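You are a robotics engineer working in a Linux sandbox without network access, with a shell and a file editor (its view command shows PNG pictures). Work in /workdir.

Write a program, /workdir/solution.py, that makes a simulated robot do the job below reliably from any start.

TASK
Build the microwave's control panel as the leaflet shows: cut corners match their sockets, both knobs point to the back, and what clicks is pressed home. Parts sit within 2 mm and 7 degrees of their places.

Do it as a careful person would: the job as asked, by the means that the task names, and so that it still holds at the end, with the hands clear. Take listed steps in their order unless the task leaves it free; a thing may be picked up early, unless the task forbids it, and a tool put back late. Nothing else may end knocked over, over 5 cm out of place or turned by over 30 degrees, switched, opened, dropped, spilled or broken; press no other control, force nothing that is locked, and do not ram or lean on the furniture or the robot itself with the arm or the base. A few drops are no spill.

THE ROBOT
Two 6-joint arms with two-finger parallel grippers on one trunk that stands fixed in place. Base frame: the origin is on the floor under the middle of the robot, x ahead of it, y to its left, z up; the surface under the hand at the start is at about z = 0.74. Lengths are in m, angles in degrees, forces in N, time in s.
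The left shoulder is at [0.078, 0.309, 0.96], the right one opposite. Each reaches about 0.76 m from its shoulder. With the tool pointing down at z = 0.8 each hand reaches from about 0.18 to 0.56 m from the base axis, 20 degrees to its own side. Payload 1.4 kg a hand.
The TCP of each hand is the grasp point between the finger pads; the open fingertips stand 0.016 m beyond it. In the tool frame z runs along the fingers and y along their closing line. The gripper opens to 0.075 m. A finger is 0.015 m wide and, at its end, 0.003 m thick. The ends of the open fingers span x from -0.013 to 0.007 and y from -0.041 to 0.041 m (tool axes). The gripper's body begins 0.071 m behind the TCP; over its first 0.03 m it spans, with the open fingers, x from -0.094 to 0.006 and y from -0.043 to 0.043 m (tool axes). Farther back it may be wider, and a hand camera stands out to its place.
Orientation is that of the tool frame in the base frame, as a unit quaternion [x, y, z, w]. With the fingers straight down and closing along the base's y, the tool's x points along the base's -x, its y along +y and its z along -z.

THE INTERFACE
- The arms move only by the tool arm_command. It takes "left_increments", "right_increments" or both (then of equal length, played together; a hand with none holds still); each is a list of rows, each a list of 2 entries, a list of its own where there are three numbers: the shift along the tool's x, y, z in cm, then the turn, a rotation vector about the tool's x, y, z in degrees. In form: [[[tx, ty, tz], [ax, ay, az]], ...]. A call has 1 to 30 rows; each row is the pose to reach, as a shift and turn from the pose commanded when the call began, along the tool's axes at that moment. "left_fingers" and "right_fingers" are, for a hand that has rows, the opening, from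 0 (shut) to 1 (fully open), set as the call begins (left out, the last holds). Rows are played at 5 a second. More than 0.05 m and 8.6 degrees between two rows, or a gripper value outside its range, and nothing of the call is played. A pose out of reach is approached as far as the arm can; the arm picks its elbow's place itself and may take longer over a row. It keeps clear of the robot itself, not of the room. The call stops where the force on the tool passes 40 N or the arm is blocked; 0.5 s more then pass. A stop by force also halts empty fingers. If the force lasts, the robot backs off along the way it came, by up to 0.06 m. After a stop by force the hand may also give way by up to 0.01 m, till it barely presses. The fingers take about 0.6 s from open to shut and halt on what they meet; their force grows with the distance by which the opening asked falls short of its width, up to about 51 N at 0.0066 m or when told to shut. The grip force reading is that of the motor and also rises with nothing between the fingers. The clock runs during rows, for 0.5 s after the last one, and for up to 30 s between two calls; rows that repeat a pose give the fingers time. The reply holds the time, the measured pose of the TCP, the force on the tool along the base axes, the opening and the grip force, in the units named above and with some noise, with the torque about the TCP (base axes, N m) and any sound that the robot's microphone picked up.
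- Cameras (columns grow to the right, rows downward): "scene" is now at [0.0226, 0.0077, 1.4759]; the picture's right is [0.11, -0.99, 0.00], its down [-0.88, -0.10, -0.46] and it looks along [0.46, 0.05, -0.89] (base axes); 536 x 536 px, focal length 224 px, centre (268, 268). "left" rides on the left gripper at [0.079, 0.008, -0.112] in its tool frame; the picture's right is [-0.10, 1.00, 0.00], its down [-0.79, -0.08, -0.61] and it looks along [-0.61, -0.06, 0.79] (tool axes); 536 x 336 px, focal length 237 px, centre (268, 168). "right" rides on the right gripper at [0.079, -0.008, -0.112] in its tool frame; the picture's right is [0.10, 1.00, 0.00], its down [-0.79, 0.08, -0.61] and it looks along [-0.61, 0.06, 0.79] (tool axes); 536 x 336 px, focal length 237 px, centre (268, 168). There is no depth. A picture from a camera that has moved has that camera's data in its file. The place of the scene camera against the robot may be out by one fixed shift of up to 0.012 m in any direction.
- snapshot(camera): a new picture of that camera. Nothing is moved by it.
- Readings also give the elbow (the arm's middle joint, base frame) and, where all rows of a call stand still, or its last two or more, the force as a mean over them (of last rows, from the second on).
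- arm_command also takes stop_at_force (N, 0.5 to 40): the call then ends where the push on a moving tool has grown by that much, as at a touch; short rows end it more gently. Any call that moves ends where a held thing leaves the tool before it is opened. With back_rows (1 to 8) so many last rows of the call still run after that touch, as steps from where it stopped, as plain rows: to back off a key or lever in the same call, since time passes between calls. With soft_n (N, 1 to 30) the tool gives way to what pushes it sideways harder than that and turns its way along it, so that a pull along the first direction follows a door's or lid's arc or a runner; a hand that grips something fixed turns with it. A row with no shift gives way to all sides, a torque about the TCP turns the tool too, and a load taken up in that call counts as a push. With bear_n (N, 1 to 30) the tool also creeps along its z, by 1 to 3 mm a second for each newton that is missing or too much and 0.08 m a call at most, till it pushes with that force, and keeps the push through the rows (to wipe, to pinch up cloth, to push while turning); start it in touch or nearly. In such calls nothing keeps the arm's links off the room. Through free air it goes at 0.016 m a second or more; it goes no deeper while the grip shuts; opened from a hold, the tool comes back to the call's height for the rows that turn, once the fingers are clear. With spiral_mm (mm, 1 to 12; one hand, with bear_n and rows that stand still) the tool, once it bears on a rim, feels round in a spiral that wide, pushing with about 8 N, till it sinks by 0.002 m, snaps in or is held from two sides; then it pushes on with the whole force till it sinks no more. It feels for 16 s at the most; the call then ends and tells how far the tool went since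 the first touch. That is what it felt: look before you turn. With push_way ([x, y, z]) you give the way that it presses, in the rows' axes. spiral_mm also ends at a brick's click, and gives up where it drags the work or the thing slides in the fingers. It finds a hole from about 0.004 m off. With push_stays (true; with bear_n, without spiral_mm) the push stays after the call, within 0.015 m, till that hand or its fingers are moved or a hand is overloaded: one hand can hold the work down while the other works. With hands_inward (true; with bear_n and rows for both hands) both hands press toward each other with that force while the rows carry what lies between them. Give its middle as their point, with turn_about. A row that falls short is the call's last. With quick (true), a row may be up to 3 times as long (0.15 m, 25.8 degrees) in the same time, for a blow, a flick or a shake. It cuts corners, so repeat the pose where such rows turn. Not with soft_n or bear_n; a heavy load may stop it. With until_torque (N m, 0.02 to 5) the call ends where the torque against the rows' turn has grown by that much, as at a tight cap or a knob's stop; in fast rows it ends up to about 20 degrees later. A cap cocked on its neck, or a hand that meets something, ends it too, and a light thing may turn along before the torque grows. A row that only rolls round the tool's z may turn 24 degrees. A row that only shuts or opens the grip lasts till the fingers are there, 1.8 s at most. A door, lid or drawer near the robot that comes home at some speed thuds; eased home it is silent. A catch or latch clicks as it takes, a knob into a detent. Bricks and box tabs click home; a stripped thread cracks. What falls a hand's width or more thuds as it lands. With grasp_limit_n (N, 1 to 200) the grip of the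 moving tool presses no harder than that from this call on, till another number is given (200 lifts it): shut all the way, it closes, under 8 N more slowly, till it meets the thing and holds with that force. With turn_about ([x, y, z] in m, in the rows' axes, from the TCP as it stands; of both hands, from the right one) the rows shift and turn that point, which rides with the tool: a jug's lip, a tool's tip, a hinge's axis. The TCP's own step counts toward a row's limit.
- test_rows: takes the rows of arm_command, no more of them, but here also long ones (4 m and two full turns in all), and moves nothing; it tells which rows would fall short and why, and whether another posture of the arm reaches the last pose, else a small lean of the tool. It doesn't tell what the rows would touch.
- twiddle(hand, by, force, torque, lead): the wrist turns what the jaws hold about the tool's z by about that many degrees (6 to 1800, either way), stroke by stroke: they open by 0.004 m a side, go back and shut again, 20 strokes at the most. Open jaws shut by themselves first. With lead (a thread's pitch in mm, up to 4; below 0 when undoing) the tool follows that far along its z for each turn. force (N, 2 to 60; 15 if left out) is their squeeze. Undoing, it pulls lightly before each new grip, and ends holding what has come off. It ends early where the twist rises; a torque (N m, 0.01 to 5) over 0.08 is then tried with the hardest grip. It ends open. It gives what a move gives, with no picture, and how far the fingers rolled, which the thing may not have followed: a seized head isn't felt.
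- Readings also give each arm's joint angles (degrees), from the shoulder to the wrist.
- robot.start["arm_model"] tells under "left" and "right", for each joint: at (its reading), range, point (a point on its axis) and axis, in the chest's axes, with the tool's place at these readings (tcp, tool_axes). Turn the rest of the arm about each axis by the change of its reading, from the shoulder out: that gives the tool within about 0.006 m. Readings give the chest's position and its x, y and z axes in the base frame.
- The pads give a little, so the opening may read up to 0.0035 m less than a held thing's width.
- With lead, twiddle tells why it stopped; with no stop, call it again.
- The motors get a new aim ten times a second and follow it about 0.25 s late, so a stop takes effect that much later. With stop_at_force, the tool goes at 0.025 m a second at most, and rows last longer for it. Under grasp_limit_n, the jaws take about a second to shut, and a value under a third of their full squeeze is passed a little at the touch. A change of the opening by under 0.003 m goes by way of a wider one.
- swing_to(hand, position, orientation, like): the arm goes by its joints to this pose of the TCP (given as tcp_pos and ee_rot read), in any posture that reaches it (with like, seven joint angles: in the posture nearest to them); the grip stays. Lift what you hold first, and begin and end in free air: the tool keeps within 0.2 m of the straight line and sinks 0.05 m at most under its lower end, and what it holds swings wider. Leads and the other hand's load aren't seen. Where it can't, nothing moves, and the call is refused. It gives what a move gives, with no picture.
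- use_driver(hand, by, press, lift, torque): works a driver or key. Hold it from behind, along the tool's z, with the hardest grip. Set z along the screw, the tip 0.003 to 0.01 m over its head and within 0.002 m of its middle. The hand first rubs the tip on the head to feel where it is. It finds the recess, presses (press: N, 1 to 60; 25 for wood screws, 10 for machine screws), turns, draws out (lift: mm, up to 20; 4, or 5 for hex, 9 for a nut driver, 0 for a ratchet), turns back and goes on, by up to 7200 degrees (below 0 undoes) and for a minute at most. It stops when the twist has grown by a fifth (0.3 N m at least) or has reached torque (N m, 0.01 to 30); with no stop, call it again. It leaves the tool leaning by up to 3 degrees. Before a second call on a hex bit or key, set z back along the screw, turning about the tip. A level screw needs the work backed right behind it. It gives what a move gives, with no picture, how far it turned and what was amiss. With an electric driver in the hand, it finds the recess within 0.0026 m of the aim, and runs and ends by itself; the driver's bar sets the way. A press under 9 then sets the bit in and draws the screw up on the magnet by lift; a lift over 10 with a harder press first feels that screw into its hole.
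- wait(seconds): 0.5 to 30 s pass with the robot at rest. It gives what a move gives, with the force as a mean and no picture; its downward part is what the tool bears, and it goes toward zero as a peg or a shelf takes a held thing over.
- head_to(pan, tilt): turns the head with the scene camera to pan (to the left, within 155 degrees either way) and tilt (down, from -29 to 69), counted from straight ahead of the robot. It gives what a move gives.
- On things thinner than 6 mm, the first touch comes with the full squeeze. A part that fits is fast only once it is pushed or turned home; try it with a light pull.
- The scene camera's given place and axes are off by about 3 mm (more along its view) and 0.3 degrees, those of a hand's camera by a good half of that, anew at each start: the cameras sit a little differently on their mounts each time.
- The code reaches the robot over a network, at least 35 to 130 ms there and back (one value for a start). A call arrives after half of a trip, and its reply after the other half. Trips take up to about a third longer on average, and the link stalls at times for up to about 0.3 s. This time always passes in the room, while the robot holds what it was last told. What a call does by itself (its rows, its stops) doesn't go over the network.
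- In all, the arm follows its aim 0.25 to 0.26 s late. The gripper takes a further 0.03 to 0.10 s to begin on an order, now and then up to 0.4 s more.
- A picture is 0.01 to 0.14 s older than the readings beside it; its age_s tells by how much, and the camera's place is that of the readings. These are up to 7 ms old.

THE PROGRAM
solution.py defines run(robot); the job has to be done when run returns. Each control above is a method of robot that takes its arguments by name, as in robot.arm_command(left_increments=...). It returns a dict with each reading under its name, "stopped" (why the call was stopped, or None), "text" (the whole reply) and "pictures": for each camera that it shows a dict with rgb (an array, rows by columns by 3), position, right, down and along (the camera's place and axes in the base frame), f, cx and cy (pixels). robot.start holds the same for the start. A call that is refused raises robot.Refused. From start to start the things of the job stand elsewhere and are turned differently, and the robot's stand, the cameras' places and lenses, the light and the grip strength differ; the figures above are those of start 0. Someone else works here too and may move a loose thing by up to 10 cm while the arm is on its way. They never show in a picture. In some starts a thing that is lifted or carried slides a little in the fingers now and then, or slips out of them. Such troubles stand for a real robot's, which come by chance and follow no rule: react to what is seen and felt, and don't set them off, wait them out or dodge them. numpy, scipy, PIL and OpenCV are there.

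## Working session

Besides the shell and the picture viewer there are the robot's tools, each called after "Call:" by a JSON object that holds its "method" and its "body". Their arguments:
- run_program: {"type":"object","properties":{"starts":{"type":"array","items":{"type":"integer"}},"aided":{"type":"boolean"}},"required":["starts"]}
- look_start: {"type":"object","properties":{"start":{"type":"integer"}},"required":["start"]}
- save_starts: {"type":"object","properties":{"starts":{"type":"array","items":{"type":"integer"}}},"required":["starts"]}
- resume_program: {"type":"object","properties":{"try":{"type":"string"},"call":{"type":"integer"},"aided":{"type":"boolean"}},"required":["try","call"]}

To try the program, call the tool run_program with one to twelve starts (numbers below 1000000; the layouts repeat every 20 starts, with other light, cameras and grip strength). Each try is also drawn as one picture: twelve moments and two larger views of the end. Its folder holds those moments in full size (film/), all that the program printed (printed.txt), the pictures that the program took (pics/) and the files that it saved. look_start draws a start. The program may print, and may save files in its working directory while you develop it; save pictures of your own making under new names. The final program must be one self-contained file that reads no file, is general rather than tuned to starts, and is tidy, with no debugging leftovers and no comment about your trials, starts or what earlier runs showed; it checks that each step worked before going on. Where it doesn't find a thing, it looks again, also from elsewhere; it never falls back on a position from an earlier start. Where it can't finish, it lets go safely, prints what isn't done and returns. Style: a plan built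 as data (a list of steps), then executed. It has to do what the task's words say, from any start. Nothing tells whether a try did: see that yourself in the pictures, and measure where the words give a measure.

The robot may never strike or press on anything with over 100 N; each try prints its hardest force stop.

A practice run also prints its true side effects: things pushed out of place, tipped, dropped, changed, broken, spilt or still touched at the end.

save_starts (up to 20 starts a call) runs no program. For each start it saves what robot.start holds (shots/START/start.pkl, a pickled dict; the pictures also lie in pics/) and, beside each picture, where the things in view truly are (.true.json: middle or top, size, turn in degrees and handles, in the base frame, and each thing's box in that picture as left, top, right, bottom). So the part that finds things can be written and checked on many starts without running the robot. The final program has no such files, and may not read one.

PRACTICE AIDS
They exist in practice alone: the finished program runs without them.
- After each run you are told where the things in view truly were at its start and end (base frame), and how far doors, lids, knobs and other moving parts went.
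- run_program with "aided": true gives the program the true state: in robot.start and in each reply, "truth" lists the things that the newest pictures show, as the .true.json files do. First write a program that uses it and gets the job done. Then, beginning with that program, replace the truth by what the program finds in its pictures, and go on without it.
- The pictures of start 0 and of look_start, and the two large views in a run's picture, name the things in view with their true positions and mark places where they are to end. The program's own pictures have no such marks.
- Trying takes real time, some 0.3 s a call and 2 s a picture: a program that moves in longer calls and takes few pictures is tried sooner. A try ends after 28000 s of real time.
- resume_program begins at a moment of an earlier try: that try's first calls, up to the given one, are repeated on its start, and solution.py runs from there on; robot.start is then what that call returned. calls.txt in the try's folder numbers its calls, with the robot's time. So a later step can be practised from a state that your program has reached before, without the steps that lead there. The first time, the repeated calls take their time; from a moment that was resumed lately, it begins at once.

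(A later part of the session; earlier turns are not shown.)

```bash
cd /workdir && cat src/a_geometry.py src/b_shapes.py src/c_parts.py src/e_fitting.py
```

```text
"""Builds the microwave's control panel with two arms and their hand cameras.

Lengths are in mm and angles in degrees. The world frame is the base frame, lowered to the table top.
A pose is a 4 x 4 matrix. A part's frame has its origin under the part's middle; on the finished panel
its x runs from left to right and its y points to the back.
"""
import re
from contextlib import suppress
from dataclasses import dataclass, replace

import cv2
import numpy as np
from scipy.spatial.transform import Rotation

# ---------------------------------------------------------------- geometry

UP = np.array([0.0, 0.0, 1.0])


def rot(vector):
    return Rotation.from_rotvec(np.reshape(vector, (-1, 3)), degrees=True).as_matrix().reshape(np.shape(vector) + (3,))


def turn(axis, angle):
    """Rotations about the x, y or z axis (0, 1, 2); the angle may be an array."""
    angle = np.radians(angle)
    R = np.zeros(np.shape(angle) + (3, 3))
    i, j = (axis + 1) % 3, (axis + 2) % 3
    R[..., axis, axis] = 1
    R[..., i, i] = R[..., j, j] = np.cos(angle)
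    R[..., j, i] = np.sin(angle)
    R[..., i, j] = -R[..., j, i]
    return R


def frame(p=(0, 0, 0), R=None, yaw=0.0):
    R = turn(2, yaw) if R is None else R
    T = np.zeros(np.broadcast_shapes(np.shape(p)[:-1], R.shape[:-2]) + (4, 4))
    T[..., :3, :3], T[..., :3, 3], T[..., 3, 3] = R, p, 1
    return T


def inv(T):
    R = np.swapaxes(T[..., :3, :3], -1, -2)
    return frame(-(R @ T[..., :3, 3:])[..., 0], R)


def apply(T, X):
    X = np.asarray(X, float)
    return X @ np.swapaxes(T[..., :3, :3], -1, -2) + (T[..., None, :3, 3] if X.ndim > 1 else T[..., :3, 3])


def nudge(d):
    """The pose for a shift and a rotation vector."""
    d = np.asarray(d, float)
    return frame(d[..., :3], rot(d[..., 3:]))


def gap(A, B):
    """The shift and rotation vector from pose A to pose B, along A's axes."""
    D = inv(A) @ B
    vector = Rotation.from_matrix(D[..., :3, :3].reshape(-1, 3, 3)).as_rotvec(degrees=True)
    return np.concatenate([D[..., :3, 3], vector.reshape(D.shape[:-2] + (3,))], -1)


def carry_over(T):
    """The matrix that turns a small nudge of the frame T into the same motion as a nudge of its parent frame."""
    R = T[:3, :3]
    return np.block([[R, np.radians(np.cross(T[:3, 3], R.T).T)], [np.zeros((3, 3)), R]])


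def raised(T, height):
    return frame(np.multiply.outer(height, UP)) @ T


def yaw_of(T):
    return np.degrees(np.arctan2(T[..., 1, 0], T[..., 0, 0]))


def tilt_of(T):
    return np.degrees(np.arccos(np.clip(T[..., 2, 2], -1, 1)))


def level(T, z=0.0):
    return frame([T[0, 3], T[1, 3], z], yaw=yaw_of(T))


def apart(A, B):
    return np.linalg.norm(A[..., :2, 3] - B[..., :2, 3], axis=-1)


def wrap(angle, period=360.0):
    return (angle + period / 2) % period - period / 2


def unit(v):
    return v / np.maximum(np.linalg.norm(v, axis=-1, keepdims=True), 1e-9)


def pointing(heading, pitch):
    """Tool axes with the fingers down, the camera looking along the heading and the fingers lifted toward it by the pitch."""
    return turn(2, heading) @ turn(1, 180 - np.asarray(pitch, float))


# ---------------------------------------------------------------- shapes

PAINT = dict(table=(105, 122, 148), board=(35, 125, 55), cream=(205, 195, 175), steel=(140, 138, 130),
             black=(50, 50, 52), white=(215, 212, 205), red=(205, 40, 40), green=(35, 140, 50), pane=(65, 95, 65),
             orange=(205, 120, 35), brown=(115, 70, 45), wood=(160, 110, 70), blue=(45, 95, 175),
             zinc=(150, 143, 115), brass=(150, 125, 50), fascia=(185, 185, 185))
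PAINTS = list(PAINT)
RGB = np.array(list(PAINT.values()), float)


def rect(width, depth, cut=0.0, at=(0, 0)):
    x, y = width / 2, depth / 2
    corner = [(x, y - cut), (x - cut, y)] if cut else [(x, y)]
    return np.array([(-x, -y), (x, -y), *corner, (-x, y)]) + at


def span(x0, x1, y0, y1):
    return rect(abs(x1 - x0), abs(y1 - y0), at=((x0 + x1) / 2, (y0 + y1) / 2))


def disc(diameter, at=(0, 0), corners=16):
    angle = np.arange(corners) * 2 * np.pi / corners
    return diameter / 2 * np.c_[np.cos(angle), np.sin(angle)] + at


def grown(outline, by):
    after = unit(np.roll(outline, -1, 0) - outline)[:, ::-1] * [1, -1]
    before = np.roll(after, 1, 0)
    return outline + by * (before + after) / (1 + (before * after).sum(1))[:, None]


def prism(outline, z0, z1, paint, top=None, T=np.eye(4)):
    """A convex solid: its lower corners, its upper corners and its paint."""
    top = outline if top is None else top
    return apply(T, np.c_[outline, np.full(len(top), z0)]), apply(T, np.c_[top, np.full(len(top), z1)]), paint


def decal(outline, z, paint):
    return prism(outline, z - 0.2, z + 0.05, paint)


def ring(inner, outer, z0, z1, paint):
    return [prism(np.array([outer[i - 1], outer[i], inner[i], inner[i - 1]]), z0, z1, paint) for i in range(len(inner))]


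class Shape:
    """Convex solids, with their faces for casting rays and points along their edges for fitting.

    The long edges of a slender shape fit even where it is shifted along its x.
    """

    def __init__(self, solids, step=1.5, slender=False):
        self.slender = slender
        normals, offsets, paints, self.first, points = [], [], [], [], []
        for low, high, paint in solids:
            n = len(low)
            sides = unit(np.cross(np.roll(low, -1, 0) - low, high - low))
            top = unit(np.cross(high, np.roll(high, -1, 0)).sum(0))
            self.first.append(len(normals))
            normals += [*sides, top, -top]
            offsets += [*(sides * low).sum(1), top @ high[0], -top @ low[0]]
            paints += [PAINTS.index(paint)] * (n + 2)
            for i in range(n if step else 0):
                j = (i + 1) % n
                for a, b, other, rounded in ((low[i], low[j], -top, 0), (high[i], high[j], top, 0), (low[j], high[j], sides[j], n > 12)):
                    count = int(np.linalg.norm(b - a) / step + 0.61)
                    points += [np.r_[a + (b - a) * (k + 0.5) / count, unit(b - a), sides[i], other, rounded] for k in range(count)]
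        self.solids, self.normals, self.offsets, self.paints = solids, np.array(normals), np.array(offsets), np.array(paints)
        self.points, self.tangents, self.face_a, self.face_b, rounded = np.hsplit(np.reshape(points, (-1, 13)), [3, 6, 9, 12])
        self.rounded = rounded[:, 0] > 0
        self.corners = np.vstack([np.vstack(solid[:2]) for solid in solids])

    def cast(self, T, rays):
        """Depth and face at which a camera's rays meet the shape, posed at T before it (inf and -1 for a miss)."""
        slope = (self.normals @ T[:3, :3].T).astype('f4') @ rays.T.astype('f4')
        slope[slope == 0] = 1e-9
        meet = (self.offsets - self.normals @ inv(T)[:3, 3]).astype('f4')[:, None] / slope
        enter = np.where(slope < 0, meet, np.float32(-1e9))
        near = np.maximum.reduceat(enter, self.first)
        far = np.minimum.reduceat(np.where(slope > 0, meet, np.float32(1e9)), self.first)
        depth = np.where((near < far) & (near > 0), near, np.inf).min(0)
        return depth, np.where(np.isfinite(depth), (enter == depth).argmax(0), -1)


# ---------------------------------------------------------------- the parts, the board and the hand


@dataclass
class Grip:
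    """Where the fingers take a part: along its x, at which heading, how wide, with their tips how high, and how much wider they may open.

    Some grips only serve to move the part on the table; these may stop short of its middle.
    """
    x: float
    heading: float
    width: float
    tip: float
    room: float = 20.0
    seats: bool = True
    short: float = 0.0


@dataclass(eq=False)
class Kind:
    """A sort of part. It looks the same when turned by its period, and the sides that the fingers hold end at its top.

    Its weight is given in N where it bends the arm.
    """
    name: str
    colour: str
    shape: Shape
    period: float
    top: float
    grips: list
    weight: float = 0.0

    def __post_init__(self):
        self.size = np.ptp(self.shape.corners, axis=0)
        self.round = any(grip.heading % 90 for grip in self.grips)


def box_grips(width, depth, tip):
    return [Grip(0, heading, width if heading % 180 else depth, tip) for heading in (-90, 0, 90, 180)]


def round_grips(diameter, tip):
    return [Grip(0, heading, diameter, tip) for heading in range(-150, 181, 30)]


def shafted(outline, paint):
    return Shape([prism(outline, 0, 15.9, paint), prism(disc(11.3), 15.9, 17.7, 'brass'), prism(disc(5.6), 15.9, 33.7, 'steel')])


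def capped(base, shoulder, cap, height, paint, marks=()):
    return Shape([prism(base, 0, shoulder, paint), prism(cap, shoulder, height - 1.5, paint),
                  prism(cap, height - 1.5, height, paint, grown(cap, -1.5)), *marks])


def knob(diameter):
    pointer = span(-1, 1, 0.13 * diameter, 0.45 * diameter)
    return Shape([prism(disc(diameter - 0.3, corners=32), 0, 16.9, 'white'), decal(pointer, 17.3, 'black')])


def fascia():
    def block(x0, x1, y0, y1, z0=13.2):
        return prism(span(x0, x1, y0, y1), z0, 16, 'fascia')

    solids, x = [block(-160, 160, -29.1, -27, 0), block(-160, 160, 27, 29.1, 0)], -160
    for at, width, depth in ((-114, 43.6, 19.7), (-44, 8, 8), (14, 8, 8), (74, 14.8, 20.7), (98, 14.8, 20.7), (126, 19.7, 27.8)):
        left, right = at - width / 2, at + width / 2
        solids += [block(x, left, -27, 27), block(left, right, depth / 2, 27), block(left, right, -27, -depth / 2)]
        x = right
    return Shape(solids + [block(x, 160, -27, 27)], 2.5, slender=True)


def fuse():
    lying = frame([0, 0, 3], turn(0, 90))
    return Shape([prism(disc(6), -10, 10, 'white', T=lying), prism(disc(6.2), 10, 16, 'steel', T=lying),
                  prism(disc(6.2), -16, -10, 'steel', T=lying)], 1.0)


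def board():
    solids = [prism(rect(329.1, 67.3), -BOARD_TOP, -1.4, 'black'), prism(rect(319.2, 57.5), -1.4, 0, 'board')]
    for x, outline in ((-114, rect(50, 28, 7)), (-74, rect(16, 22, 5)), (-44, rect(30, 34, 8)), (14, rect(42, 42, 10)),
                       (50, disc(16)), (74, rect(12, 20)), (98, rect(12, 20)), (126, rect(24, 34))):
        solids += ring(grown(outline, 0.67) + (x, 0), grown(outline, 2.6) + (x, 0), 0, RIM, 'cream')
    for x in POSTS[:, 0]:
        solids += [prism(disc(11.1, (x, 0)), 0, 7.5, 'cream'), prism(disc(6, (x, 0)), 7.5, 18, 'cream')]
    return Shape(solids, 2.5)


def fingers(opening, step=0.0):
    solids = []
    for side in (-1, 1):
        tip, middle, root = (span(x0, x1, side * (opening / 2 + y0), side * (opening / 2 + y1))
                             for x0, x1, y0, y1 in ((-7, 4.6, 0.4, 3.3), (-25.6, 6.9, -0.4, 6.9), (-73, 7.3, 6.2, 22.3)))
        solids += [prism(middle, -14, 16, 'black', tip), prism(root, -52, -14, 'black', middle)]
    return Shape(solids, step)


def palm(opening):
    half = opening / 2
    return Shape([prism(span(-100, 9, -max(48, half + 24), max(48, half + 24)), -110, -60, 'black')]
                 + [prism(span(-80, 8, side * (half + 4), side * (half + 24)), -60, -52, 'black') for side in (-1, 1)], 0)


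BOARD_TOP, RIM, GROOVE = 16.6, 4.75, 12.0
POSTS = np.array([(-151.0, 0, 0), (151.0, 0, 0)])
BOARD = board()
CLIPS = Shape([prism(span(-22.5, -13.5, side * 9.5, side * 15.5), 0, 11, 'steel') for side in (-1, 1)], 0)
BOLT_TABS = Shape([prism(rect(376, 26), -BOARD_TOP, -8, 'black')], 0)
ELBOW_ROOM = Shape([decal(span(-40, 190, -75, 75), 0.01, 'table')], 0)
STRIPES = [decal(rect(11, 1.5, at=(0, y)), 30.5, 'white') for y in (-4, 0, 4)]

FUSE = Kind('fuse', 'white', fuse(), 180, 6, [Grip(0, heading, 32, -0.8, seats=False) for heading in (0, 180)]
            + [Grip(0, heading, 6, 0.5) for heading in (-90, 90)])
BLOCK = Kind('grooved block', 'warm', Shape([prism(rect(40, 16), 0, 14, 'wood')]), 180, 14, [])
CRADLED = replace(FUSE, shape=Shape(FUSE.shape.solids + [prism(rect(40, 16), -GROOVE, 14 - GROOVE, 'wood')], 1.0))
BUZZER = Kind('buzzer', 'dark', Shape([prism(disc(15.7, corners=24), 0, 12.9, 'black'), decal(disc(3, corners=8), 12.9, 'steel')], 1.0),
              30, 13, round_grips(16, 6.5))
RELAY = Kind('relay', 'warm', Shape([prism(rect(16, 22, 5.1), 0, 16.1, 'orange')], 1.0), 360, 16, box_grips(16, 22, 7.5))
DISPLAY = Kind('display module', 'blue', Shape([prism(rect(49.7, 27.7, 7), 0, 16.7, 'blue'), decal(rect(38, 16), 16.7, 'black')]),
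               360, 17, box_grips(50, 28, 7.5))
TIMER = Kind('timer', 'warm', shafted(rect(42, 42, 10), 'zinc'), 360, 16, box_grips(42, 42, 7.5))
SELECTOR = Kind('selector', 'warm', shafted(rect(30, 34, 8), 'brown'), 360, 16, box_grips(30, 34, 7.5))
SWITCH = Kind('microswitch', 'dark', Shape([prism(rect(11.9, 19.9), 0, 13.1, 'black'), prism(rect(4, 6), 13.1, 15.5, 'white')], 1.0),
              180, 13, box_grips(12, 20, 6.5))
PLUNGER = Kind('door plunger', 'dark', capped(rect(24, 34), 17.6, rect(18.7, 26.7), 30.5, 'black', STRIPES), 180, 18, box_grips(24, 34, 8))
START_KEY, STOP_KEY = (Kind(f'{name} keycap', paint, capped(rect(16.8, 24.8), 8.3, rect(13.5, 19.6), 21.6, paint), 180, 21,
                            box_grips(13.7, 19.8, 12)) for name, paint in (('start', 'green'), ('stop', 'red')))
FASCIA = Kind('fascia', 'white', fascia(), 360, 16, [Grip(x, heading, 58, 5) for x in (-30, 0, 30) for heading in (0, 180)]
              + [Grip(x, heading, width, 9.5, 11, False) for x, width in ((98.8, 34.8), (-147.9, 24.2), (147.9, 24.2)) for heading in (-90, 90)], 1.2)
BEZEL = Kind('bezel', 'dark', Shape(ring(rect(42.8, 18.3), rect(51.8, 27.8), 3.1, 11.2, 'black') + [prism(rect(42.8, 18.3), 0, 3.4, 'pane')]),
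             180, 11, box_grips(52, 28, 4.8))
SMALL_KNOB = Kind('small knob', 'white', knob(28), 360, 17, round_grips(28, 5))
LARGE_KNOB = Kind('large knob', 'white', knob(38), 360, 17, round_grips(38, 5))
KNOBS, KEYS = (SMALL_KNOB, LARGE_KNOB), (START_KEY, STOP_KEY)
PANEL = Shape(BOARD.solids[:2] + [(low + 7.5 * UP, high + 7.5 * UP, paint) for low, high, paint in FASCIA.shape.solids], 2.5)
KINDS = (FUSE, BLOCK, BUZZER, RELAY, DISPLAY, TIMER, SELECTOR, SWITCH, PLUNGER, START_KEY, STOP_KEY, FASCIA, BEZEL, SMALL_KNOB, LARGE_KNOB)


@dataclass(eq=False)
class Thing:
    """A part in the world, with how well and from how far it was last seen, and the holds that were tried on it.

    It is askew if it does not stand flat on the table.
    """
    kind: Kind
    pose: np.ndarray
    score: float = 1.0
    distance: float = 0.0
    fitted: bool = False
    askew: bool = False
    tried: tuple = ()

    @property
    def looks(self):
        """The kind that is fitted to pictures of it: the fuse is so plain that its block is taken with it."""
        return CRADLED if self.kind is FUSE and not self.askew and self.pose[2, 3] > GROOVE / 2 else self.kind


# ---------------------------------------------------------------- fitting shapes to pictures


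def sample(image, uv):
    uv = uv.astype('f4')
    return cv2.remap(image, uv[..., 0], uv[..., 1], cv2.INTER_LINEAR, borderMode=cv2.BORDER_REPLICATE)


def tone(rgb):
    """Brightness, warmth and greenness, all as logarithms."""
    r, g, b = np.moveaxis(np.log(rgb + 8.0), -1, 0)
    return np.stack([(r + g + b) / 3, r - b, g - (r + b) / 2], -1).astype('f4')


def knowledge(*sigmas):
    return np.diag(np.array(sigmas, float) ** -2)


class View:
    """A picture with the world pose of its camera and the shapes (in the camera's frame) that always block it."""

    def __init__(self, picture, pose, blockers=()):
        self.rgb = np.asarray(picture['rgb'])[:, :, :3].astype('f4')
        self.focus, self.centre = picture['f'], np.array([picture['cx'], picture['cy']]) - 0.5
        self.size = np.array(self.rgb.shape[1::-1])
        self.tone = tone(self.rgb)
        self.pose, self.blockers = pose, list(blockers)

    def project(self, P):
        return P[..., :2] / np.maximum(P[..., 2:], 1.0) * self.focus + self.centre

    def pixel(self, X):
        return self.project(apply(inv(self.pose), X))

    def rays(self, uv):
        return np.concatenate([(uv - self.centre) / self.focus, np.ones_like(uv[..., :1])], -1)

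    def ground(self, uv, height):
        """Where the rays through these pixels come down to that height."""
        rays = self.rays(np.asarray(uv, float)) @ self.pose[:3, :3].T
        return self.pose[:3, 3] + rays * (height - self.pose[2, 3]) / np.minimum(rays[..., 2:], -1e-3)

    def inside(self, uv, margin=3):
        return ((uv > margin) & (uv < self.size - 1 - margin)).all(-1)

    def cover(self, shapes, margin=0):
        """The pixels of shapes that are posed in the camera's frame."""
        mask = np.zeros(self.rgb.shape[:2], 'u1')
        for shape, T in shapes:
            for low, high, _ in shape.solids:
                P = apply(T, np.vstack([low, high]))
                if P[:, 2].max() > 10:
                    uv = self.project(np.c_[P[:, :2], np.maximum(P[:, 2], 10)])
                    cv2.fillConvexPoly(mask, cv2.convexHull(np.round(uv * 8).astype('i4')), 1, shift=3)
        return cv2.dilate(mask, np.ones((2 * margin + 1,) * 2, 'u1')) > 0


class Edges:
    """The edge points that a view shows of a shape at T before the camera, and how they move with a nudge of T."""

    def __init__(self, view, shape, T, blockers=(), margin=3):
        eye = inv(T)[:3, 3] - shape.points
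        a, b = (eye * shape.face_a).sum(1) > 0, (eye * shape.face_b).sum(1) > 0
        P = apply(T, shape.points)
        uv = view.project(P)
        normal = unit(view.project(P + shape.tangents @ T[:3, :3].T) - uv)[:, ::-1] * [1, -1]
        index = np.flatnonzero(np.where(shape.rounded, a != b, a | b) & (P[:, 2] > 20) & view.inside(uv, margin))
        index = index[shape.cast(T, view.rays(uv[index]))[0] > P[index, 2] - 0.4]
        for other, pose in blockers:
            near = view.project(apply(pose, other.corners))
            suspect = index[((uv[index] > near.min(0) - 3) & (uv[index] < near.max(0) + 3)).all(1)]
            for side in (-2, 2) if len(suspect) else ():
                depth = other.cast(pose, view.rays(uv[suspect] + side * normal[suspect]))[0]
                index = np.setdiff1d(index, suspect[depth < P[suspect, 2] - 1])
        faces = np.array([shape.cast(T, view.rays(uv[index] + side * normal[index]))[1] for side in (-0.8, 0.8)])
        paints = np.where(faces < 0, 0, shape.paints[faces])
        creased = (paints[0] > 0) & ((shape.normals[faces[0]] * shape.normals[faces[1]]).sum(1) < 0.8)
        keep = (paints[0] != paints[1]) | creased
        self.index, self.paints = index[keep], paints[:, keep]
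        self.P, self.uv, self.normal = P[self.index], uv[self.index], normal[self.index]
        self.painted = self.paints[0] != self.paints[1]
        slope = np.c_[self.normal, -(self.normal * self.P[:, :2]).sum(1) / self.P[:, 2]] * view.focus / self.P[:, 2:] @ T[:3, :3]
        self.J = np.c_[slope, np.radians(np.cross(shape.points[self.index], slope))]

    def steps(self, view, reach, by_paint):
        """For each point, the four strongest colour steps across the edge: their distances in pixels and their weights."""
        along = np.arange(-reach - 1, reach + 1.01, 0.5)
        line = self.uv[:, None] + along[:, None] * self.normal[:, None]
        sideways = (self.normal[:, ::-1] * [1, -1])[:, None]
        profile = sum(sample(view.rgb, line + k * sideways) for k in (-1, 0, 1)) / 3
        change = profile[:, 3:] + profile[:, 2:-1] - profile[:, 1:-2] - profile[:, :-3]
        if by_paint:
            strength = np.maximum((change * unit(RGB[self.paints[1]] - RGB[self.paints[0]])[:, None]).sum(2), 0)
        else:
            strength = np.linalg.norm(change, axis=2)
        before, peak, after = strength[:, :-2], strength[:, 1:-1], strength[:, 2:]
        at = along[2:-3] + 0.25 + 0.25 * (before - after) / np.minimum(before + after - 2 * peak, -1e-6)
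        peak = np.where((peak > before) & (peak >= after), peak, 0)
        best = np.argsort(-peak, 1)[:, :4]
        weight = np.minimum(np.take_along_axis(peak, best, 1) / 40, 1) ** 2 * np.where(self.painted, 1, 0.5)[:, None]
        return np.take_along_axis(at, best, 1).clip(-reach - 1, reach + 1), weight


@dataclass
class Fit:
    """A fitted pose. Its support is the share of the edges that are found; its evidence also weighs how many of them show."""
    pose: np.ndarray
    information: np.ndarray
    support: float = 0.0
    count: int = 0
    evidence: float = 0.0

    @property
    def doubt(self):
        return np.linalg.inv(self.information)


def fit_edges(view, shape, T, prior, blockers=(), reaches=(4, 2.5), expected=None, by_paint=False, bias=np.zeros((6, 6))):
    """Moves the shape, posed at T before the camera, onto the picture's edges, held to the expected pose by the prior."""
    expected = T if expected is None else expected
    for reach in reaches:
        edges = Edges(view, shape, T, view.blockers + list(blockers))
        if len(edges.uv) < 8:
            return Fit(T, np.zeros((6, 6)))
        at, weight = edges.steps(view, reach, by_paint)
        pull, move = prior @ gap(T, expected), np.zeros(6)
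        for sigma in np.geomspace(reach / 2, 0.7, 6):
            share = weight * np.exp(-0.5 * ((at - (edges.J @ move)[:, None]) / sigma) ** 2)
            share /= share.sum(1, keepdims=True) + 0.15
            information = edges.J.T @ (edges.J * share.sum(1, keepdims=True)) / (2 * sigma ** 2)
            soften = np.linalg.inv(np.eye(6) + information @ bias)
            information = soften @ information
            move = np.linalg.solve(information + prior, soften @ edges.J.T @ (share * at).sum(1) / (2 * sigma ** 2) + pull)
        T = T @ nudge(move)
    counted = edges.painted if edges.painted.any() else slice(None)
    support = share.sum(1)[counted].mean()
    crosswise = edges.painted & (np.abs(shape.tangents[edges.index, 1]) > 0.5)
    if shape.slender and crosswise.sum() > 10:
        support = min(support, share.sum(1)[crosswise].mean() + 0.15)
    return Fit(T, information, support, len(edges.uv), (support - 0.4) * (1 - 30 / (edges.painted.sum() + 30)))


def search_edges(view, shape, T, spread, rng, blockers=()):
    """A cross-entropy search for the pose, within that covariance of T, at which the paints change where they should."""
    edges = Edges(view, shape, T, view.blockers + list(blockers))
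    chosen = rng.permutation(np.flatnonzero(edges.painted))[:300]
    if len(chosen) < 20:
        return T
    scale = np.array([0.6, 1.2, 1.2], 'f4')
    points, normal = shape.points[edges.index[chosen]], edges.normal[chosen]
    way = unit((tone(RGB)[edges.paints[1, chosen]] - tone(RGB)[edges.paints[0, chosen]]) * scale) * scale
    mean, prior = np.zeros(6), np.linalg.inv(spread)
    for blur in (5, 4, 3, 2.5, 2, 1.5, 1, 1):
        soft = cv2.GaussianBlur(view.tone, (0, 0), blur * 0.7)
        moves = rng.multivariate_normal(mean, spread, 800)
        uv = view.project(apply(T @ nudge(moves), points))
        step = ((sample(soft, uv + blur * normal) - sample(soft, uv - blur * normal)) * way).sum(2)
        best = moves[np.argsort(0.004 * (moves @ prior * moves).sum(1) - np.tanh(step / 0.35).mean(1))[:40]]
        mean, spread = best.mean(0), np.cov(best.T) * 1.4 + 1e-6 * np.eye(6)
    return T @ nudge(mean)
```

```bash
cd /workdir && cat src/g_seeing.py src/h_planning.py
```

```text
# ---------------------------------------------------------------- finding things in pictures

WORK_AREA = np.array([[175.0, -640.0], [815.0, 640.0]])


class Colours:
    """Sorts the pixels that show the free table, or something on it, by how they differ from the table around them.

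    A white sheet that runs out over the table's back edge is the leaflet, and is left out.
    """

    def __init__(self, view, hidden):
        self.view = view
        grid = np.stack(np.meshgrid(*(np.arange(n, dtype='f4') for n in view.size)), -1)
        ground = view.ground(grid, 15.0)[..., :2]
        self.open = ((ground > WORK_AREA[0]) & (ground < WORK_AREA[1])).all(-1) & ~view.cover(view.blockers + hidden, 3)
        soft = cv2.GaussianBlur(view.tone, (0, 0), 0.7)
        bluish = self.open & (soft[..., 1] < np.percentile(soft[self.open][:, 1] if self.open.any() else 0, 30) + 0.1)
        usual = np.median(soft[bluish], 0) if bluish.any() else tone(RGB[0])
        plain = (self.open & (np.abs(soft - usual) < [0.6, 0.12, 0.06]).all(-1)).astype('f4')[..., None]
        table = ((cv2.blur(soft * plain, (61, 61)) + 0.03 * usual) / (cv2.blur(plain, (61, 61))[..., None] + 0.03))
        light, warm, green = np.moveaxis(soft - table, -1, 0)
        neutral = (warm < 0.4) & (np.abs(green) < 0.3)
        classes = dict(red=green < -0.25, green=green > 0.42, warm=(warm > 0.36) & (green > -0.25) & (green < 0.3),
                       blue=warm < -0.25, white=neutral & (warm > 0.1) & (light > 0.03),
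                       dark=neutral & (light < -0.1) & ((warm > 0.11) | (light < -0.75)))
        for contour in cv2.findContours((classes['white'] & self.open).astype('u1'), cv2.RETR_EXTERNAL, cv2.CHAIN_APPROX_NONE)[0]:
            if (ground[contour[:, 0, 1], contour[:, 0, 0], 0] > WORK_AREA[1, 0] - 12).sum() > 40:
                self.open = cv2.drawContours(self.open.astype('u1'), [contour], 0, 0, cv2.FILLED) > 0
        self.classes = {name: mask & self.open for name, mask in classes.items()}
        self.filled = self.open & (np.any(list(classes.values()), 0) | (warm > 0.12))
        across_fuse = cv2.morphologyEx(self.classes['warm'].astype('u1'), cv2.MORPH_CLOSE, np.ones((11, 11), 'u1')) > 0
        self.classes['warm'] |= across_fuse & self.open & (self.filled | (light > 0.1))

    def blobs(self, colour):
        """The pixels of each patch of that colour, with its holes filled."""
        mask = cv2.morphologyEx(self.classes[colour].astype('u1'), cv2.MORPH_OPEN, np.ones((2, 2), 'u1'), anchor=(0, 0))
        mask = cv2.morphologyEx(mask, cv2.MORPH_CLOSE, np.ones((3, 3), 'u1'))
        for contour in cv2.findContours(mask, cv2.RETR_EXTERNAL, cv2.CHAIN_APPROX_SIMPLE)[0]:
            if cv2.contourArea(contour) > 14:
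                patch = cv2.drawContours(np.zeros_like(mask), [contour], 0, 1, cv2.FILLED)
                yield np.argwhere(patch)[:, ::-1].astype(float)

    def agreement(self, kind, pose, blob=None):
        """The share of the part's outline that is in the open, and how well that share is filled; with a blob, by that alone and with bare table round it."""
        outline = self.view.cover([(kind.shape, inv(self.view.pose) @ pose)])
        uv = self.view.pixel(apply(pose, kind.shape.corners))
        seen = outline & self.open
        shown = seen.sum() / max(1, outline.sum()) * self.view.inside(uv, 0).mean()
        if not seen.any():
            return 0.0, 0.0
        inner = cv2.erode(seen.astype('u1'), np.ones((3, 3), 'u1')) > 0
        match = self.filled[inner if inner.any() else seen].mean()
        if blob is not None:
            near, far = (cv2.dilate(outline.astype('u1'), np.ones((n, n), 'u1')) > 0 for n in (5, 9))
            fringe = far & ~near & self.open
            match *= near[blob[:, 1].astype(int), blob[:, 0].astype(int)].mean() * (1 - (self.filled & fringe).sum() / max(1, fringe.sum()))
        return shown, match


def best_placings(colours, kind, poses, shifts):
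    """For each pose, its shift along the table at which the picture changes colour most as the part's edges would make it."""
    view, found = colours.view, []
    scale = np.array([0.7, 1.2, 1.2], 'f4')
    blur = max(0.8, 1.0 * view.focus / np.linalg.norm(poses[0][:3, 3] - view.pose[:3, 3]))
    soft = cv2.GaussianBlur(np.dstack([view.tone, colours.open.astype('f4')]), (0, 0), blur * 0.7)
    for pose in poses:
        edges = Edges(view, kind.shape, inv(view.pose) @ pose, margin=-400)
        chosen = np.flatnonzero(edges.painted)
        chosen = chosen[::len(chosen) // 130 + 1]
        if len(chosen) < 8:
            continue
        paints, normal = edges.paints[:, chosen], edges.normal[chosen]
        way = unit((tone(RGB)[paints[1]] - tone(RGB)[paints[0]]) * scale) * scale
        uv = view.project(edges.P[chosen] + (shifts @ view.pose[:3, :3])[:, None])
        after, before = sample(soft, uv + blur * normal), sample(soft, uv - blur * normal)
        step = np.tanh(((after - before)[..., :3] * way).sum(2) / 0.25)
        score = np.where(view.inside(uv) & (np.minimum(after, before)[..., 3] > 0.9), step - 0.15, 0).mean(1)
        found.append((score.max(), frame(shifts[score.argmax()]) @ pose))
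    return [pose for _, pose in sorted(found, key=lambda entry: -entry[0])]


def refit(view, kind, pose, blockers=(), reaches=(3, 2), height=0.4):
    """Fits a part that stands level, near that pose and within about so many mm of its height."""
    prior = knowledge(4, 4, height, 0.2, 0.2, 8)
    fit = fit_edges(view, kind.shape, inv(view.pose) @ pose, prior, blockers, reaches)
    if kind in KNOBS:
        fit = fit_edges(view, kind.shape, by_pointer(view, kind, fit.pose), prior, blockers, reaches)
        fit.pose = by_pointer(view, kind, fit.pose, 10)
    fit.pose = view.pose @ fit.pose
    return fit


def steepness(kind, T):
    """At what angle the camera looks down on the top of a part at T before it."""
    return np.degrees(np.arcsin(unit(inv(T)[:3, 3] - kind.top * UP)[2]))


def by_pointer(view, kind, T, within=180):
    """A knob's pose before the camera, turned along the dark line on its top; the line need not quite meet the middle."""
    if steepness(kind, T) < 11:
        return T
    line = np.array([(0, share * kind.size[0], kind.size[2]) for share in np.linspace(0.17, 0.42, 14)])

    def darkness(poses):
        left, middle, right = (sample(view.tone, view.project(apply(poses, line + [x, 0, 0])))[..., 0] for x in (-2, 0, 2))
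        return np.minimum(left, right) - middle, (left + right) / 2 - middle

    turned = T @ frame(yaw=np.arange(-within, within, 2.0))
    T = turned[np.median(darkness(turned)[0], 1).argmax()]
    yaws, offsets, _ = lattice(np.arange(-9, 9, 0.5), np.arange(-1.5, 1.51, 0.1), [0]).T
    score = darkness(T @ frame(yaw=yaws) @ frame(np.outer(offsets, [1, 0, 0])))[1].mean(1)
    weights = np.exp(60 * score / max(score.max(), 0.05) - 0.5 * (offsets / 0.5) ** 2)
    return T @ frame(yaw=weights @ yaws / weights.sum())


def recognise(view, kind, pose, blockers=()):
    """Fits a part near a known pose by its edges alone, as glare can wash out its colour, and tries which way round it lies."""
    edges = Edges(view, kind.shape, inv(view.pose) @ pose, view.blockers + list(blockers))
    if len(edges.uv) < 12:
        return Fit(pose, None)
    shifts = lattice(np.arange(-12, 12.1, 1.0), np.arange(-12, 12.1, 1.0), [0])
    uv = view.project(edges.P + (shifts @ view.pose[:3, :3])[:, None])
    soft = cv2.GaussianBlur(view.tone, (0, 0), 0.8)
    score = np.tanh(np.linalg.norm(sample(soft, uv + 1.2 * edges.normal) - sample(soft, uv - 1.2 * edges.normal), axis=2) / 0.25).mean(1)
    starts = [pose, *frame(shifts[score.argmax()]) @ pose @ frame(yaw=np.array([0, -7, 7] if kind is not FASCIA else [0]))]
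    best = max((refit(view, kind, start, blockers, (4, 3, 2)) for start in starts), key=lambda fit: fit.support)
    if steepness(kind, inv(view.pose) @ pose) < 24:
        return refit(view, kind, best.pose, blockers, (3, 2, 2), 3.0)
    if kind in KNOBS:
        return best
    others = [refit(view, kind, best.pose @ frame(yaw=yaw), blockers) for yaw in range(90, int(kind.period), 90)]
    note('  recognise', kind.name, gap(pose, best.pose), best.support, [o.support for o in others])  #D
    return max([best, *others], key=lambda fit: fit.support + 0.02 * (fit is best))


def match(colours, kind, blob, height=0.0):
    """The best reading of a blob as a part of that kind standing at that height, or None."""
    view = colours.view
    waist = height + 0.6 * min(kind.size[2], 22)
    points = view.ground(blob, waist)
    middle = np.r_[points[:, :2].mean(0), height]
    outline = np.argwhere(view.cover([(kind.shape, inv(view.pose) @ frame(middle))]))[:, ::-1]
    if not len(outline) or not (0.05 if kind is FASCIA else 0.22) < len(blob) / len(outline) < (4 if kind in (FASCIA, FUSE) else 2.3):
        return None
    middle[:2] += (middle[:2] - view.ground(outline, waist)[:, :2].mean(0)).clip(-6, 6)
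    sight = middle - view.pose[:3, 3]
    axis = np.degrees(np.arctan2(sight[1], sight[0]))
    along, across, yaws = np.arange(-16, 11, 2.0), np.arange(-7.5, 8, 1.5), np.arange(0, kind.period, 360 if kind.round else 12)
    if kind is FASCIA:
        values, vectors = np.linalg.eigh(np.cov(points[:, :2].T))
        if values[1] < 15 ** 2:
            return None
        axis = np.degrees(np.arctan2(*vectors[::-1, 1]))
        (x, y), sides, angle = cv2.minAreaRect(points[:, :2].astype('f4'))
        axis = angle + 90 * round(wrap(axis - angle, 180) / 90)
        spare = max(15, 175 - max(sides) / 2)
        middle, along, across = np.array([x, y, height]), np.arange(-spare, spare, 3), np.arange(-15, 16, 2.5)
        yaws = np.add.outer([0, 180], [-3, -1.5, 0, 1.5, 3]).ravel() + axis
    shifts = apply(frame(yaw=axis), [(x, y, 0) for x in along for y in across])
    best = None
    for pose in best_placings(colours, kind, frame(middle, yaw=yaws), shifts)[:3]:
        fit = refit(view, kind, pose)
        shown, agreement = colours.agreement(kind, fit.pose, blob)
        score = fit.support * agreement * min(1, shown / (0.45 if kind is FASCIA else 0.8))
        if best is None or score > best.score:
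            best = Thing(kind, fit.pose, score, np.linalg.norm(fit.pose[:3, 3] - view.pose[:3, 3]))
    return best


class Bench:
    """What is known of the table: the arms' calibration, the board's place and the parts."""

    def __init__(self, robot):
        self.robot, self.sounds = robot, []
        self.arms = [Arm(robot, side, self.sounds) for side in ('left', 'right')]
        self.board, self.board_sigmas, self.covariance = None, (30, 30, 5), None
        self.things, self.missed, self.silent = [], {}, []
        self.rng = np.random.default_rng(0)

    def loose(self):
        return [thing for thing in self.things if not thing.fitted and all(arm.held is not thing for arm in self.arms)]

    def lacks(self, kind):
        """How many parts of that kind are still to be fitted."""
        return 1 + (kind is SWITCH) - sum(thing.kind is kind for thing in self.things if thing not in self.loose())

    def forget(self, thing, near):
        """Strikes a thing off the list, noting where to look for it."""
        self.things.remove(thing)
        self.missed[thing.kind] = replace(thing, pose=near)

    def place_of(self, thing):
        return next((arm.pose @ arm.in_hand for arm in self.arms if arm.held is thing), thing.pose)

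    def in_the_way(self, view, things):
        return [(thing.kind.shape, inv(view.pose) @ self.place_of(thing)) for thing in things]

    def around(self, view, thing):
        """What may hide some of a thing in that view: the board and the thing's neighbours."""
        place = self.place_of(thing)
        others = [other for other in self.things if other is not thing and other.kind is not BLOCK
                  and apart(self.place_of(other), place) < 90 + other.kind.size[0] / 2]
        return self.in_the_way(view, others) + [(shape, inv(view.pose) @ self.board) for shape in (BOARD, CLIPS) if apart(place, self.board) < 200]

    def look(self, arm, anchor=True, learn=True):
        """A picture from that arm's camera, posed by the board where it shows and else by the arm's readings."""
        picture = arm.picture()
        hand = inv(arm.mount)
        view = View(picture, arm.pose @ arm.mount, [(fingers(arm.opening), hand), (palm(arm.opening), hand)])
        if self.board is None:
            self.board = self.spot_board(view)
        view.anchored = anchor and self.board is not None and self.anchor(arm, view, learn)
        view.to_arm = arm.pose @ arm.mount @ inv(view.pose)
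        if not any(other.sightings for other in self.arms):
            self.board = None
        trace_view(self, arm, view)  #D
        return view

    def find_mount(self, arm):
        """Corrects the camera's given place on the hand by where it sees the fingers."""
        picture = arm.picture()
        hand, shape = inv(arm.given_mount), fingers(arm.opening, 1.5)
        view = View(picture, arm.pose @ arm.given_mount, [(palm(arm.opening), hand)])
        prior = carry_over(hand).T @ knowledge(1.5, 1.5, 3, 0.2, 0.2, 0.2) @ carry_over(hand)
        near = search_edges(view, shape, hand, np.linalg.inv(prior), self.rng)
        fit = fit_edges(view, shape, near, prior, reaches=(5, 3, 2.5), expected=hand, by_paint=True)
        note('mount', arm.side, gap(arm.given_mount, inv(fit.pose)), fit.support)  #D
        if fit.support > 0.55:
            arm.given_mount = inv(fit.pose)
        return fit.support > 0.55

    @staticmethod
    def spot_board(view):
        """A first guess at the board's place, from a green patch of its size."""
        green = cv2.morphologyEx((view.tone[..., 2] > 0.3).astype('u1'), cv2.MORPH_CLOSE, np.ones((7, 7), 'u1'))
        for contour in sorted(cv2.findContours(green, cv2.RETR_EXTERNAL, cv2.CHAIN_APPROX_NONE)[0], key=cv2.contourArea)[:-4:-1]:
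            (x, y), sides, angle = cv2.minAreaRect(view.ground(contour[:, 0], BOARD_TOP)[:, :2].astype('f4'))
            if 260 < max(sides) < 400 and 35 < min(sides) < 110:
                return frame([x, y, BOARD_TOP], yaw=wrap(angle + 90 * (sides[1] > sides[0]) + 90, 180) - 90)
        return None

    def doubt(self, arm):
        """The covariance of a nudge of the arm's camera, as its calibration has it."""
        first = len(ERROR_SIGMAS) * self.arms.index(arm)
        own = slice(first, first + len(ERROR_SIGMAS))
        spread = np.diag(ERROR_SIGMAS ** 2) if self.covariance is None else self.covariance[own, own]
        J = gap(arm.pose @ arm.mount, arm.camera_for(arm.q, arm.aim, arm.errors + 1e-3 * np.eye(len(ERROR_SIGMAS)))) / 1e-3
        return 2 * J.T @ spread @ J + np.diag([1, 1, 1, 0.25, 0.25, 0.25]) ** 2

    def anchor(self, arm, view, learn):
        T = inv(view.pose) @ self.board
        lids = [thing for thing in self.things if thing.fitted and thing.kind is FASCIA]
        shape = PANEL if lids else BOARD
        blockers = self.in_the_way(view, [thing for thing in self.things if thing not in lids and apart(self.place_of(thing), self.board) < 260])
        edges = Edges(view, shape, T, view.blockers + blockers)
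        if len(edges.uv) < 100 or np.median(edges.P[:, 2]) > 400:
            return False
        across = carry_over(inv(T))
        spread = across @ self.doubt(arm) @ across.T
        if not any(other.sightings for other in self.arms):
            spread = np.diag([12, 12, 15, 4, 4, 3]) ** 2
        elif not arm.sightings:
            spread += np.diag([15, 15, 0, 0, 0, 3]) ** 2
        vague = np.median((edges.J @ spread * edges.J).sum(1)) > 2.5 ** 2
        for attempt in range(5 if vague else 2):
            near = search_edges(view, shape, T, spread * (1 if vague else 4), self.rng, blockers) if vague or attempt else T
            fit = fit_edges(view, shape, near, np.linalg.inv(spread), blockers, (4, 3, 2.5) if vague else (4, 2.5), T, True)
            if fit.support > (0.55 if vague or attempt else 0.45):
                break
        else:
            note('no anchor', arm.side, fit.support, fit.count)  #D
            return False
        note('anchor', arm.side, len(arm.sightings), attempt, fit.support, fit.count, gap(arm.pose, self.board @ inv(fit.pose) @ inv(arm.mount)))  #D
        if learn and not lids and (not arm.sightings or np.abs(arm.q - arm.sightings[-1][0]).max() > 6):
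            across = carry_over(fit.pose)
            spread = across @ np.linalg.inv(fit.information + 1e-3 * np.eye(6)) @ across.T + np.diag([0.3, 0.3, 0.3, 0.1, 0.1, 0.1]) ** 2
            arm.sightings.append((arm.q, arm.aim, inv(fit.pose), np.linalg.inv(np.linalg.cholesky(spread))))
            del arm.sightings[12:-30]
            self.board, self.covariance = calibrate(self.arms, self.board, self.board_sigmas, 4 if len(arm.sightings) < 6 else 1)
        view.pose = self.board @ inv(fit.pose)
        return True

    def colours(self, view):
        busy = [thing for thing in self.things if thing not in self.loose()]
        T = inv(view.pose) @ self.board
        return Colours(view, [(BOARD, T), (BOLT_TABS, T)] + self.in_the_way(view, busy))

    def survey(self, view):
        """Brings the list of loose things up to date."""
        colours = self.colours(view)
        eye = view.pose[:3, 3]
        for thing in self.loose():
            if not self.lacks(thing.kind):
                thing.score = min(thing.score, 0.3)
            if np.linalg.norm(thing.pose[:3, 3] - eye) < 1.3 * max(thing.distance, 300):
                shown, filled = colours.agreement(thing.kind, thing.pose)
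                if shown > (0.3 if thing.kind is FASCIA else 0.7) and filled < (0.6 if thing.kind is FASCIA else 0.2):
                    note('gone', thing.kind.name, thing.pose[:2, 3])  #D
                    self.forget(thing, thing.pose)
        known, found = self.loose(), []
        for colour in colours.classes:
            for blob in colours.blobs(colour):
                spot = frame(view.ground(blob.mean(0), 10.0))
                distance = np.linalg.norm(spot[:3, 3] - eye)
                there = [thing for thing in known if covers(thing, spot, 8)]
                if distance > 560 or any(thing.score > 0.72 and thing.distance < 1.35 * distance for thing in there):
                    continue
                readings = [match(colours, kind, blob) for kind in KINDS if kind.colour == colour and self.lacks(kind)]
                best = max(filter(None, readings), key=lambda thing: thing.score, default=None)
                if best is not None and best.score > 0.42 and (np.abs(best.pose[:2, 3] - WORK_AREA.mean(0)) < np.ptp(WORK_AREA, axis=0) / 2 - 8).all():
                    note('  saw', best.kind.name, best.pose[:2, 3], yaw_of(best.pose), best.distance, [r.score for r in readings if r])  #D
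                    found.append(best)
        found.sort(key=lambda thing: -thing.score * thing.kind.size[:2].prod() ** 0.2)
        kept = []
        for thing in found:
            if not any(clash(thing, other) for other in kept) and self.enter(thing):
                kept.append(thing)
                if thing.kind is BLOCK:
                    kept += self.find_fuse(view, thing)
        return colours

    def enter(self, new):
        """Takes a sighting into the list, unless a better one stands in its place."""
        rivals = [thing for thing in self.loose() if clash(thing, new)]
        if any(worth(thing) > worth(new) for thing in rivals):
            return False
        self.things = [thing for thing in self.things if thing not in rivals] + [new]
        return True

    def find_fuse(self, view, block):
        fit = refit(view, FUSE, level(block.pose, block.pose[2, 3] + GROOVE))
        note('  fuse', fit.support, gap(block.pose, fit.pose))  #D
        self.things = [thing for thing in self.things if thing.fitted or thing.kind is not FUSE or apart(thing.pose, block.pose) > 30
                       or thing not in self.loose()]
        if fit.support < 0.45 or not self.lacks(FUSE):
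            return []
        self.things.append(Thing(FUSE, fit.pose, block.score, block.distance))
        return self.things[-1:]


def worth(thing):
    return thing.score * thing.kind.size[:2].prod() ** 0.15 / max(thing.distance, 200) ** 0.7


def covers(thing, spot, margin):
    return (np.abs((inv(thing.pose) @ spot)[:2, 3]) < thing.kind.size[:2] / 2 + margin).all()


def clash(a, b):
    if {a.kind, b.kind} == {FUSE, BLOCK} and abs(a.pose[2, 3] - b.pose[2, 3]) > GROOVE / 2:
        return False
    return covers(a, b.pose, b.kind.size[:2].min() / 2 - 3) and covers(b, a.pose, a.kind.size[:2].max() / 2)\
        or covers(b, a.pose, a.kind.size[:2].min() / 2 - 3) and covers(a, b.pose, b.kind.size[:2].max() / 2)


# ---------------------------------------------------------------- planning moves

CELL, GRID_CORNER, GRID_SIZE = 1.0, np.array([0.0, -800.0]), (900, 1600)


class Terrain:
    """The height of what stands on the table, each thing widened by a margin."""

    def __init__(self, board, placed, margin=4.0):
        self.heights = np.zeros(GRID_SIZE, 'f4')
        fixed = [] if board is None else [(shape, board) for shape in (BOARD, CLIPS, BOLT_TABS)]
        solids = [apply(T, np.vstack(solid[:2])) for shape, T in [*fixed, *placed] for solid in shape.solids]
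        for corners in sorted(solids, key=lambda corners: corners[:, 2].max()):
            outline = (corners[:, None, :2] + disc(2 * margin, corners=8)).reshape(-1, 2)
            cells = np.round((outline - GRID_CORNER)[:, ::-1] / CELL * 8).astype('i4')
            cv2.fillConvexPoly(self.heights, cv2.convexHull(cells), float(corners[:, 2].max()), shift=3)

    def under(self, points):
        cells = np.round((points[..., :2] - GRID_CORNER) / CELL).astype(int).clip(0, np.array(GRID_SIZE) - 1)
        return self.heights[cells[..., 0], cells[..., 1]]

    def clearance(self, T, points, table=0.0):
        """How far the points of a body at these poses stay above the things, or above the bare table taken at that height."""
        world = apply(T, points)
        heights = self.under(world)
        return (world[..., 2] - np.where(heights > 0, heights, table)).min(-1)


def lattice(*axes):
    return np.stack(np.meshgrid(*axes), -1).reshape(-1, 3).astype(float)


CAMERA_POINTS = [(x, y, z) for x, z in ((74, -106), (88, -103), (102, -121), (84, -137)) for y in (-20, 0, 20)]
HAND_POINTS = np.vstack([CAMERA_POINTS, lattice([10, 30, 50], [-8, 8], [-108]),
                         lattice([-100, -70, -40, -15, 8], [-46, -23, 0, 23, 46], [-64]), lattice([-75, -12], [-30, 30], [-150, -220])])
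FINGER_POINTS = np.array([(x, y, z) for z, back, front, thick in ((16, -7, 5, 3.3), (8, -12, 5.5, 4.3), (0, -17, 6, 5.3), (-14, -26, 7, 7),
                          (-26, -41, 7, 12), (-38, -56, 7, 17), (-52, -73, 7, 22))
                          for x in (back, (back + front) / 2, front) for y in (0, thick)], float)
PAD = np.array([(x, 0, z) for z in range(16, 0, -1) for x in np.linspace(-7 - 0.62 * (16 - z), 4.6, 12)])


def finger_points(opening):
    half = FINGER_POINTS + [0, opening / 2, 0]
    return np.vstack([half, half * [1, -1, 1]])


def hand_points(opening):
    return np.vstack([HAND_POINTS, finger_points(opening)])


def foot_points(kind):
    width, depth = kind.size[:2]
    return lattice(np.linspace(-width / 2, width / 2, int(width / 11) + 2), np.linspace(-depth / 2, depth / 2, int(depth / 11) + 2), [0])


def travel(arm, goal, terrain, opening=None, headroom=26.0):
    """Goes to a pose by the joints, bowed out where the hand would come near the trunk and raised where it or its load would come near something."""
    if arm.leeway(goal) < -4:
        raise Trouble(f'the {arm.side} arm does not reach there')
    ends = np.array([arm.joints, arm.joints_at(goal)])
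    count = int(np.abs(ends[1] - ends[0]).max()) + 2
    points = hand_points(arm.opening) if opening is None else np.vstack([hand_points(arm.opening), hand_points(opening)])
    if arm.held is not None:
        foot = foot_points(arm.held.kind)
        points = np.vstack([points, apply(arm.in_hand, foot), apply(arm.in_hand, foot + arm.held.kind.size[2] * UP)])
    points = (points[:, None] + [(0, 0, 0), (7, 7, 0), (-7, -7, 0), (7, -7, 0), (-7, 7, 0)]).reshape(-1, 3)
    for bow in (0, 8, 16, 28):
        path = np.linspace(*ends, count) + np.outer(np.sin(np.linspace(0, np.pi, count)), [0, 0.6, -1, 0.4, 0, 0]) * bow
        path[:, 2] = np.maximum(path[:, 2], min(ends[:, 2].min(), 45))
        path = np.vstack([lifted(path, lift_over(terrain, arm, path, points, headroom)), ends[1]])
        roomy = arm.room(path).min() > min(15, arm.room(ends).min() - 3)
        if (roomy or bow == 28) and arm.allows(path[np.linspace(0, count, 13).astype(int)[1:]]):
            return arm.follow(path, opening)
    raise Trouble(f'the {arm.side} arm has no clear way there')


def lift_over(terrain, arm, path, points, headroom):
    """How far to raise the hand along a path so that its points clear the terrain by the headroom, and by half of it near the ends."""
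    along = np.r_[0, np.cumsum(np.linalg.norm(np.diff(apply(arm.pose_at(path), points[::20]), axis=0), axis=2).max(1))]
    wanted = np.minimum(headroom, 13 + 0.5 * np.minimum(along, along[-1] - along))
    lift = np.zeros(len(path))
    for _ in range(3):
        lift += np.maximum(0, wanted - terrain.clearance(arm.pose_at(lifted(path, lift)), points))
        lift = (lift - 0.4 * np.maximum(0, np.abs(along - along[:, None]) - 25)).max(1).clip(0, 160)
    return lift


def lifted(joints, height):
    """The joint angles with the hand raised by about that height from the shoulder, keeping its direction."""
    reach = UPPER_ARM * np.sin(np.radians(joints[:, 1])) + FOREARM * np.sin(np.radians(joints[:, 1] + joints[:, 2] - FOREARM_BEND))
    angle = np.degrees(height / np.maximum(reach, 150))
    joints = joints + np.outer(angle, [0, -1, 0, 1, 0, 0])
    joints[:, 3] = np.minimum(joints[:, 3], JOINT_HIGH[3] - 5)
    return joints
```

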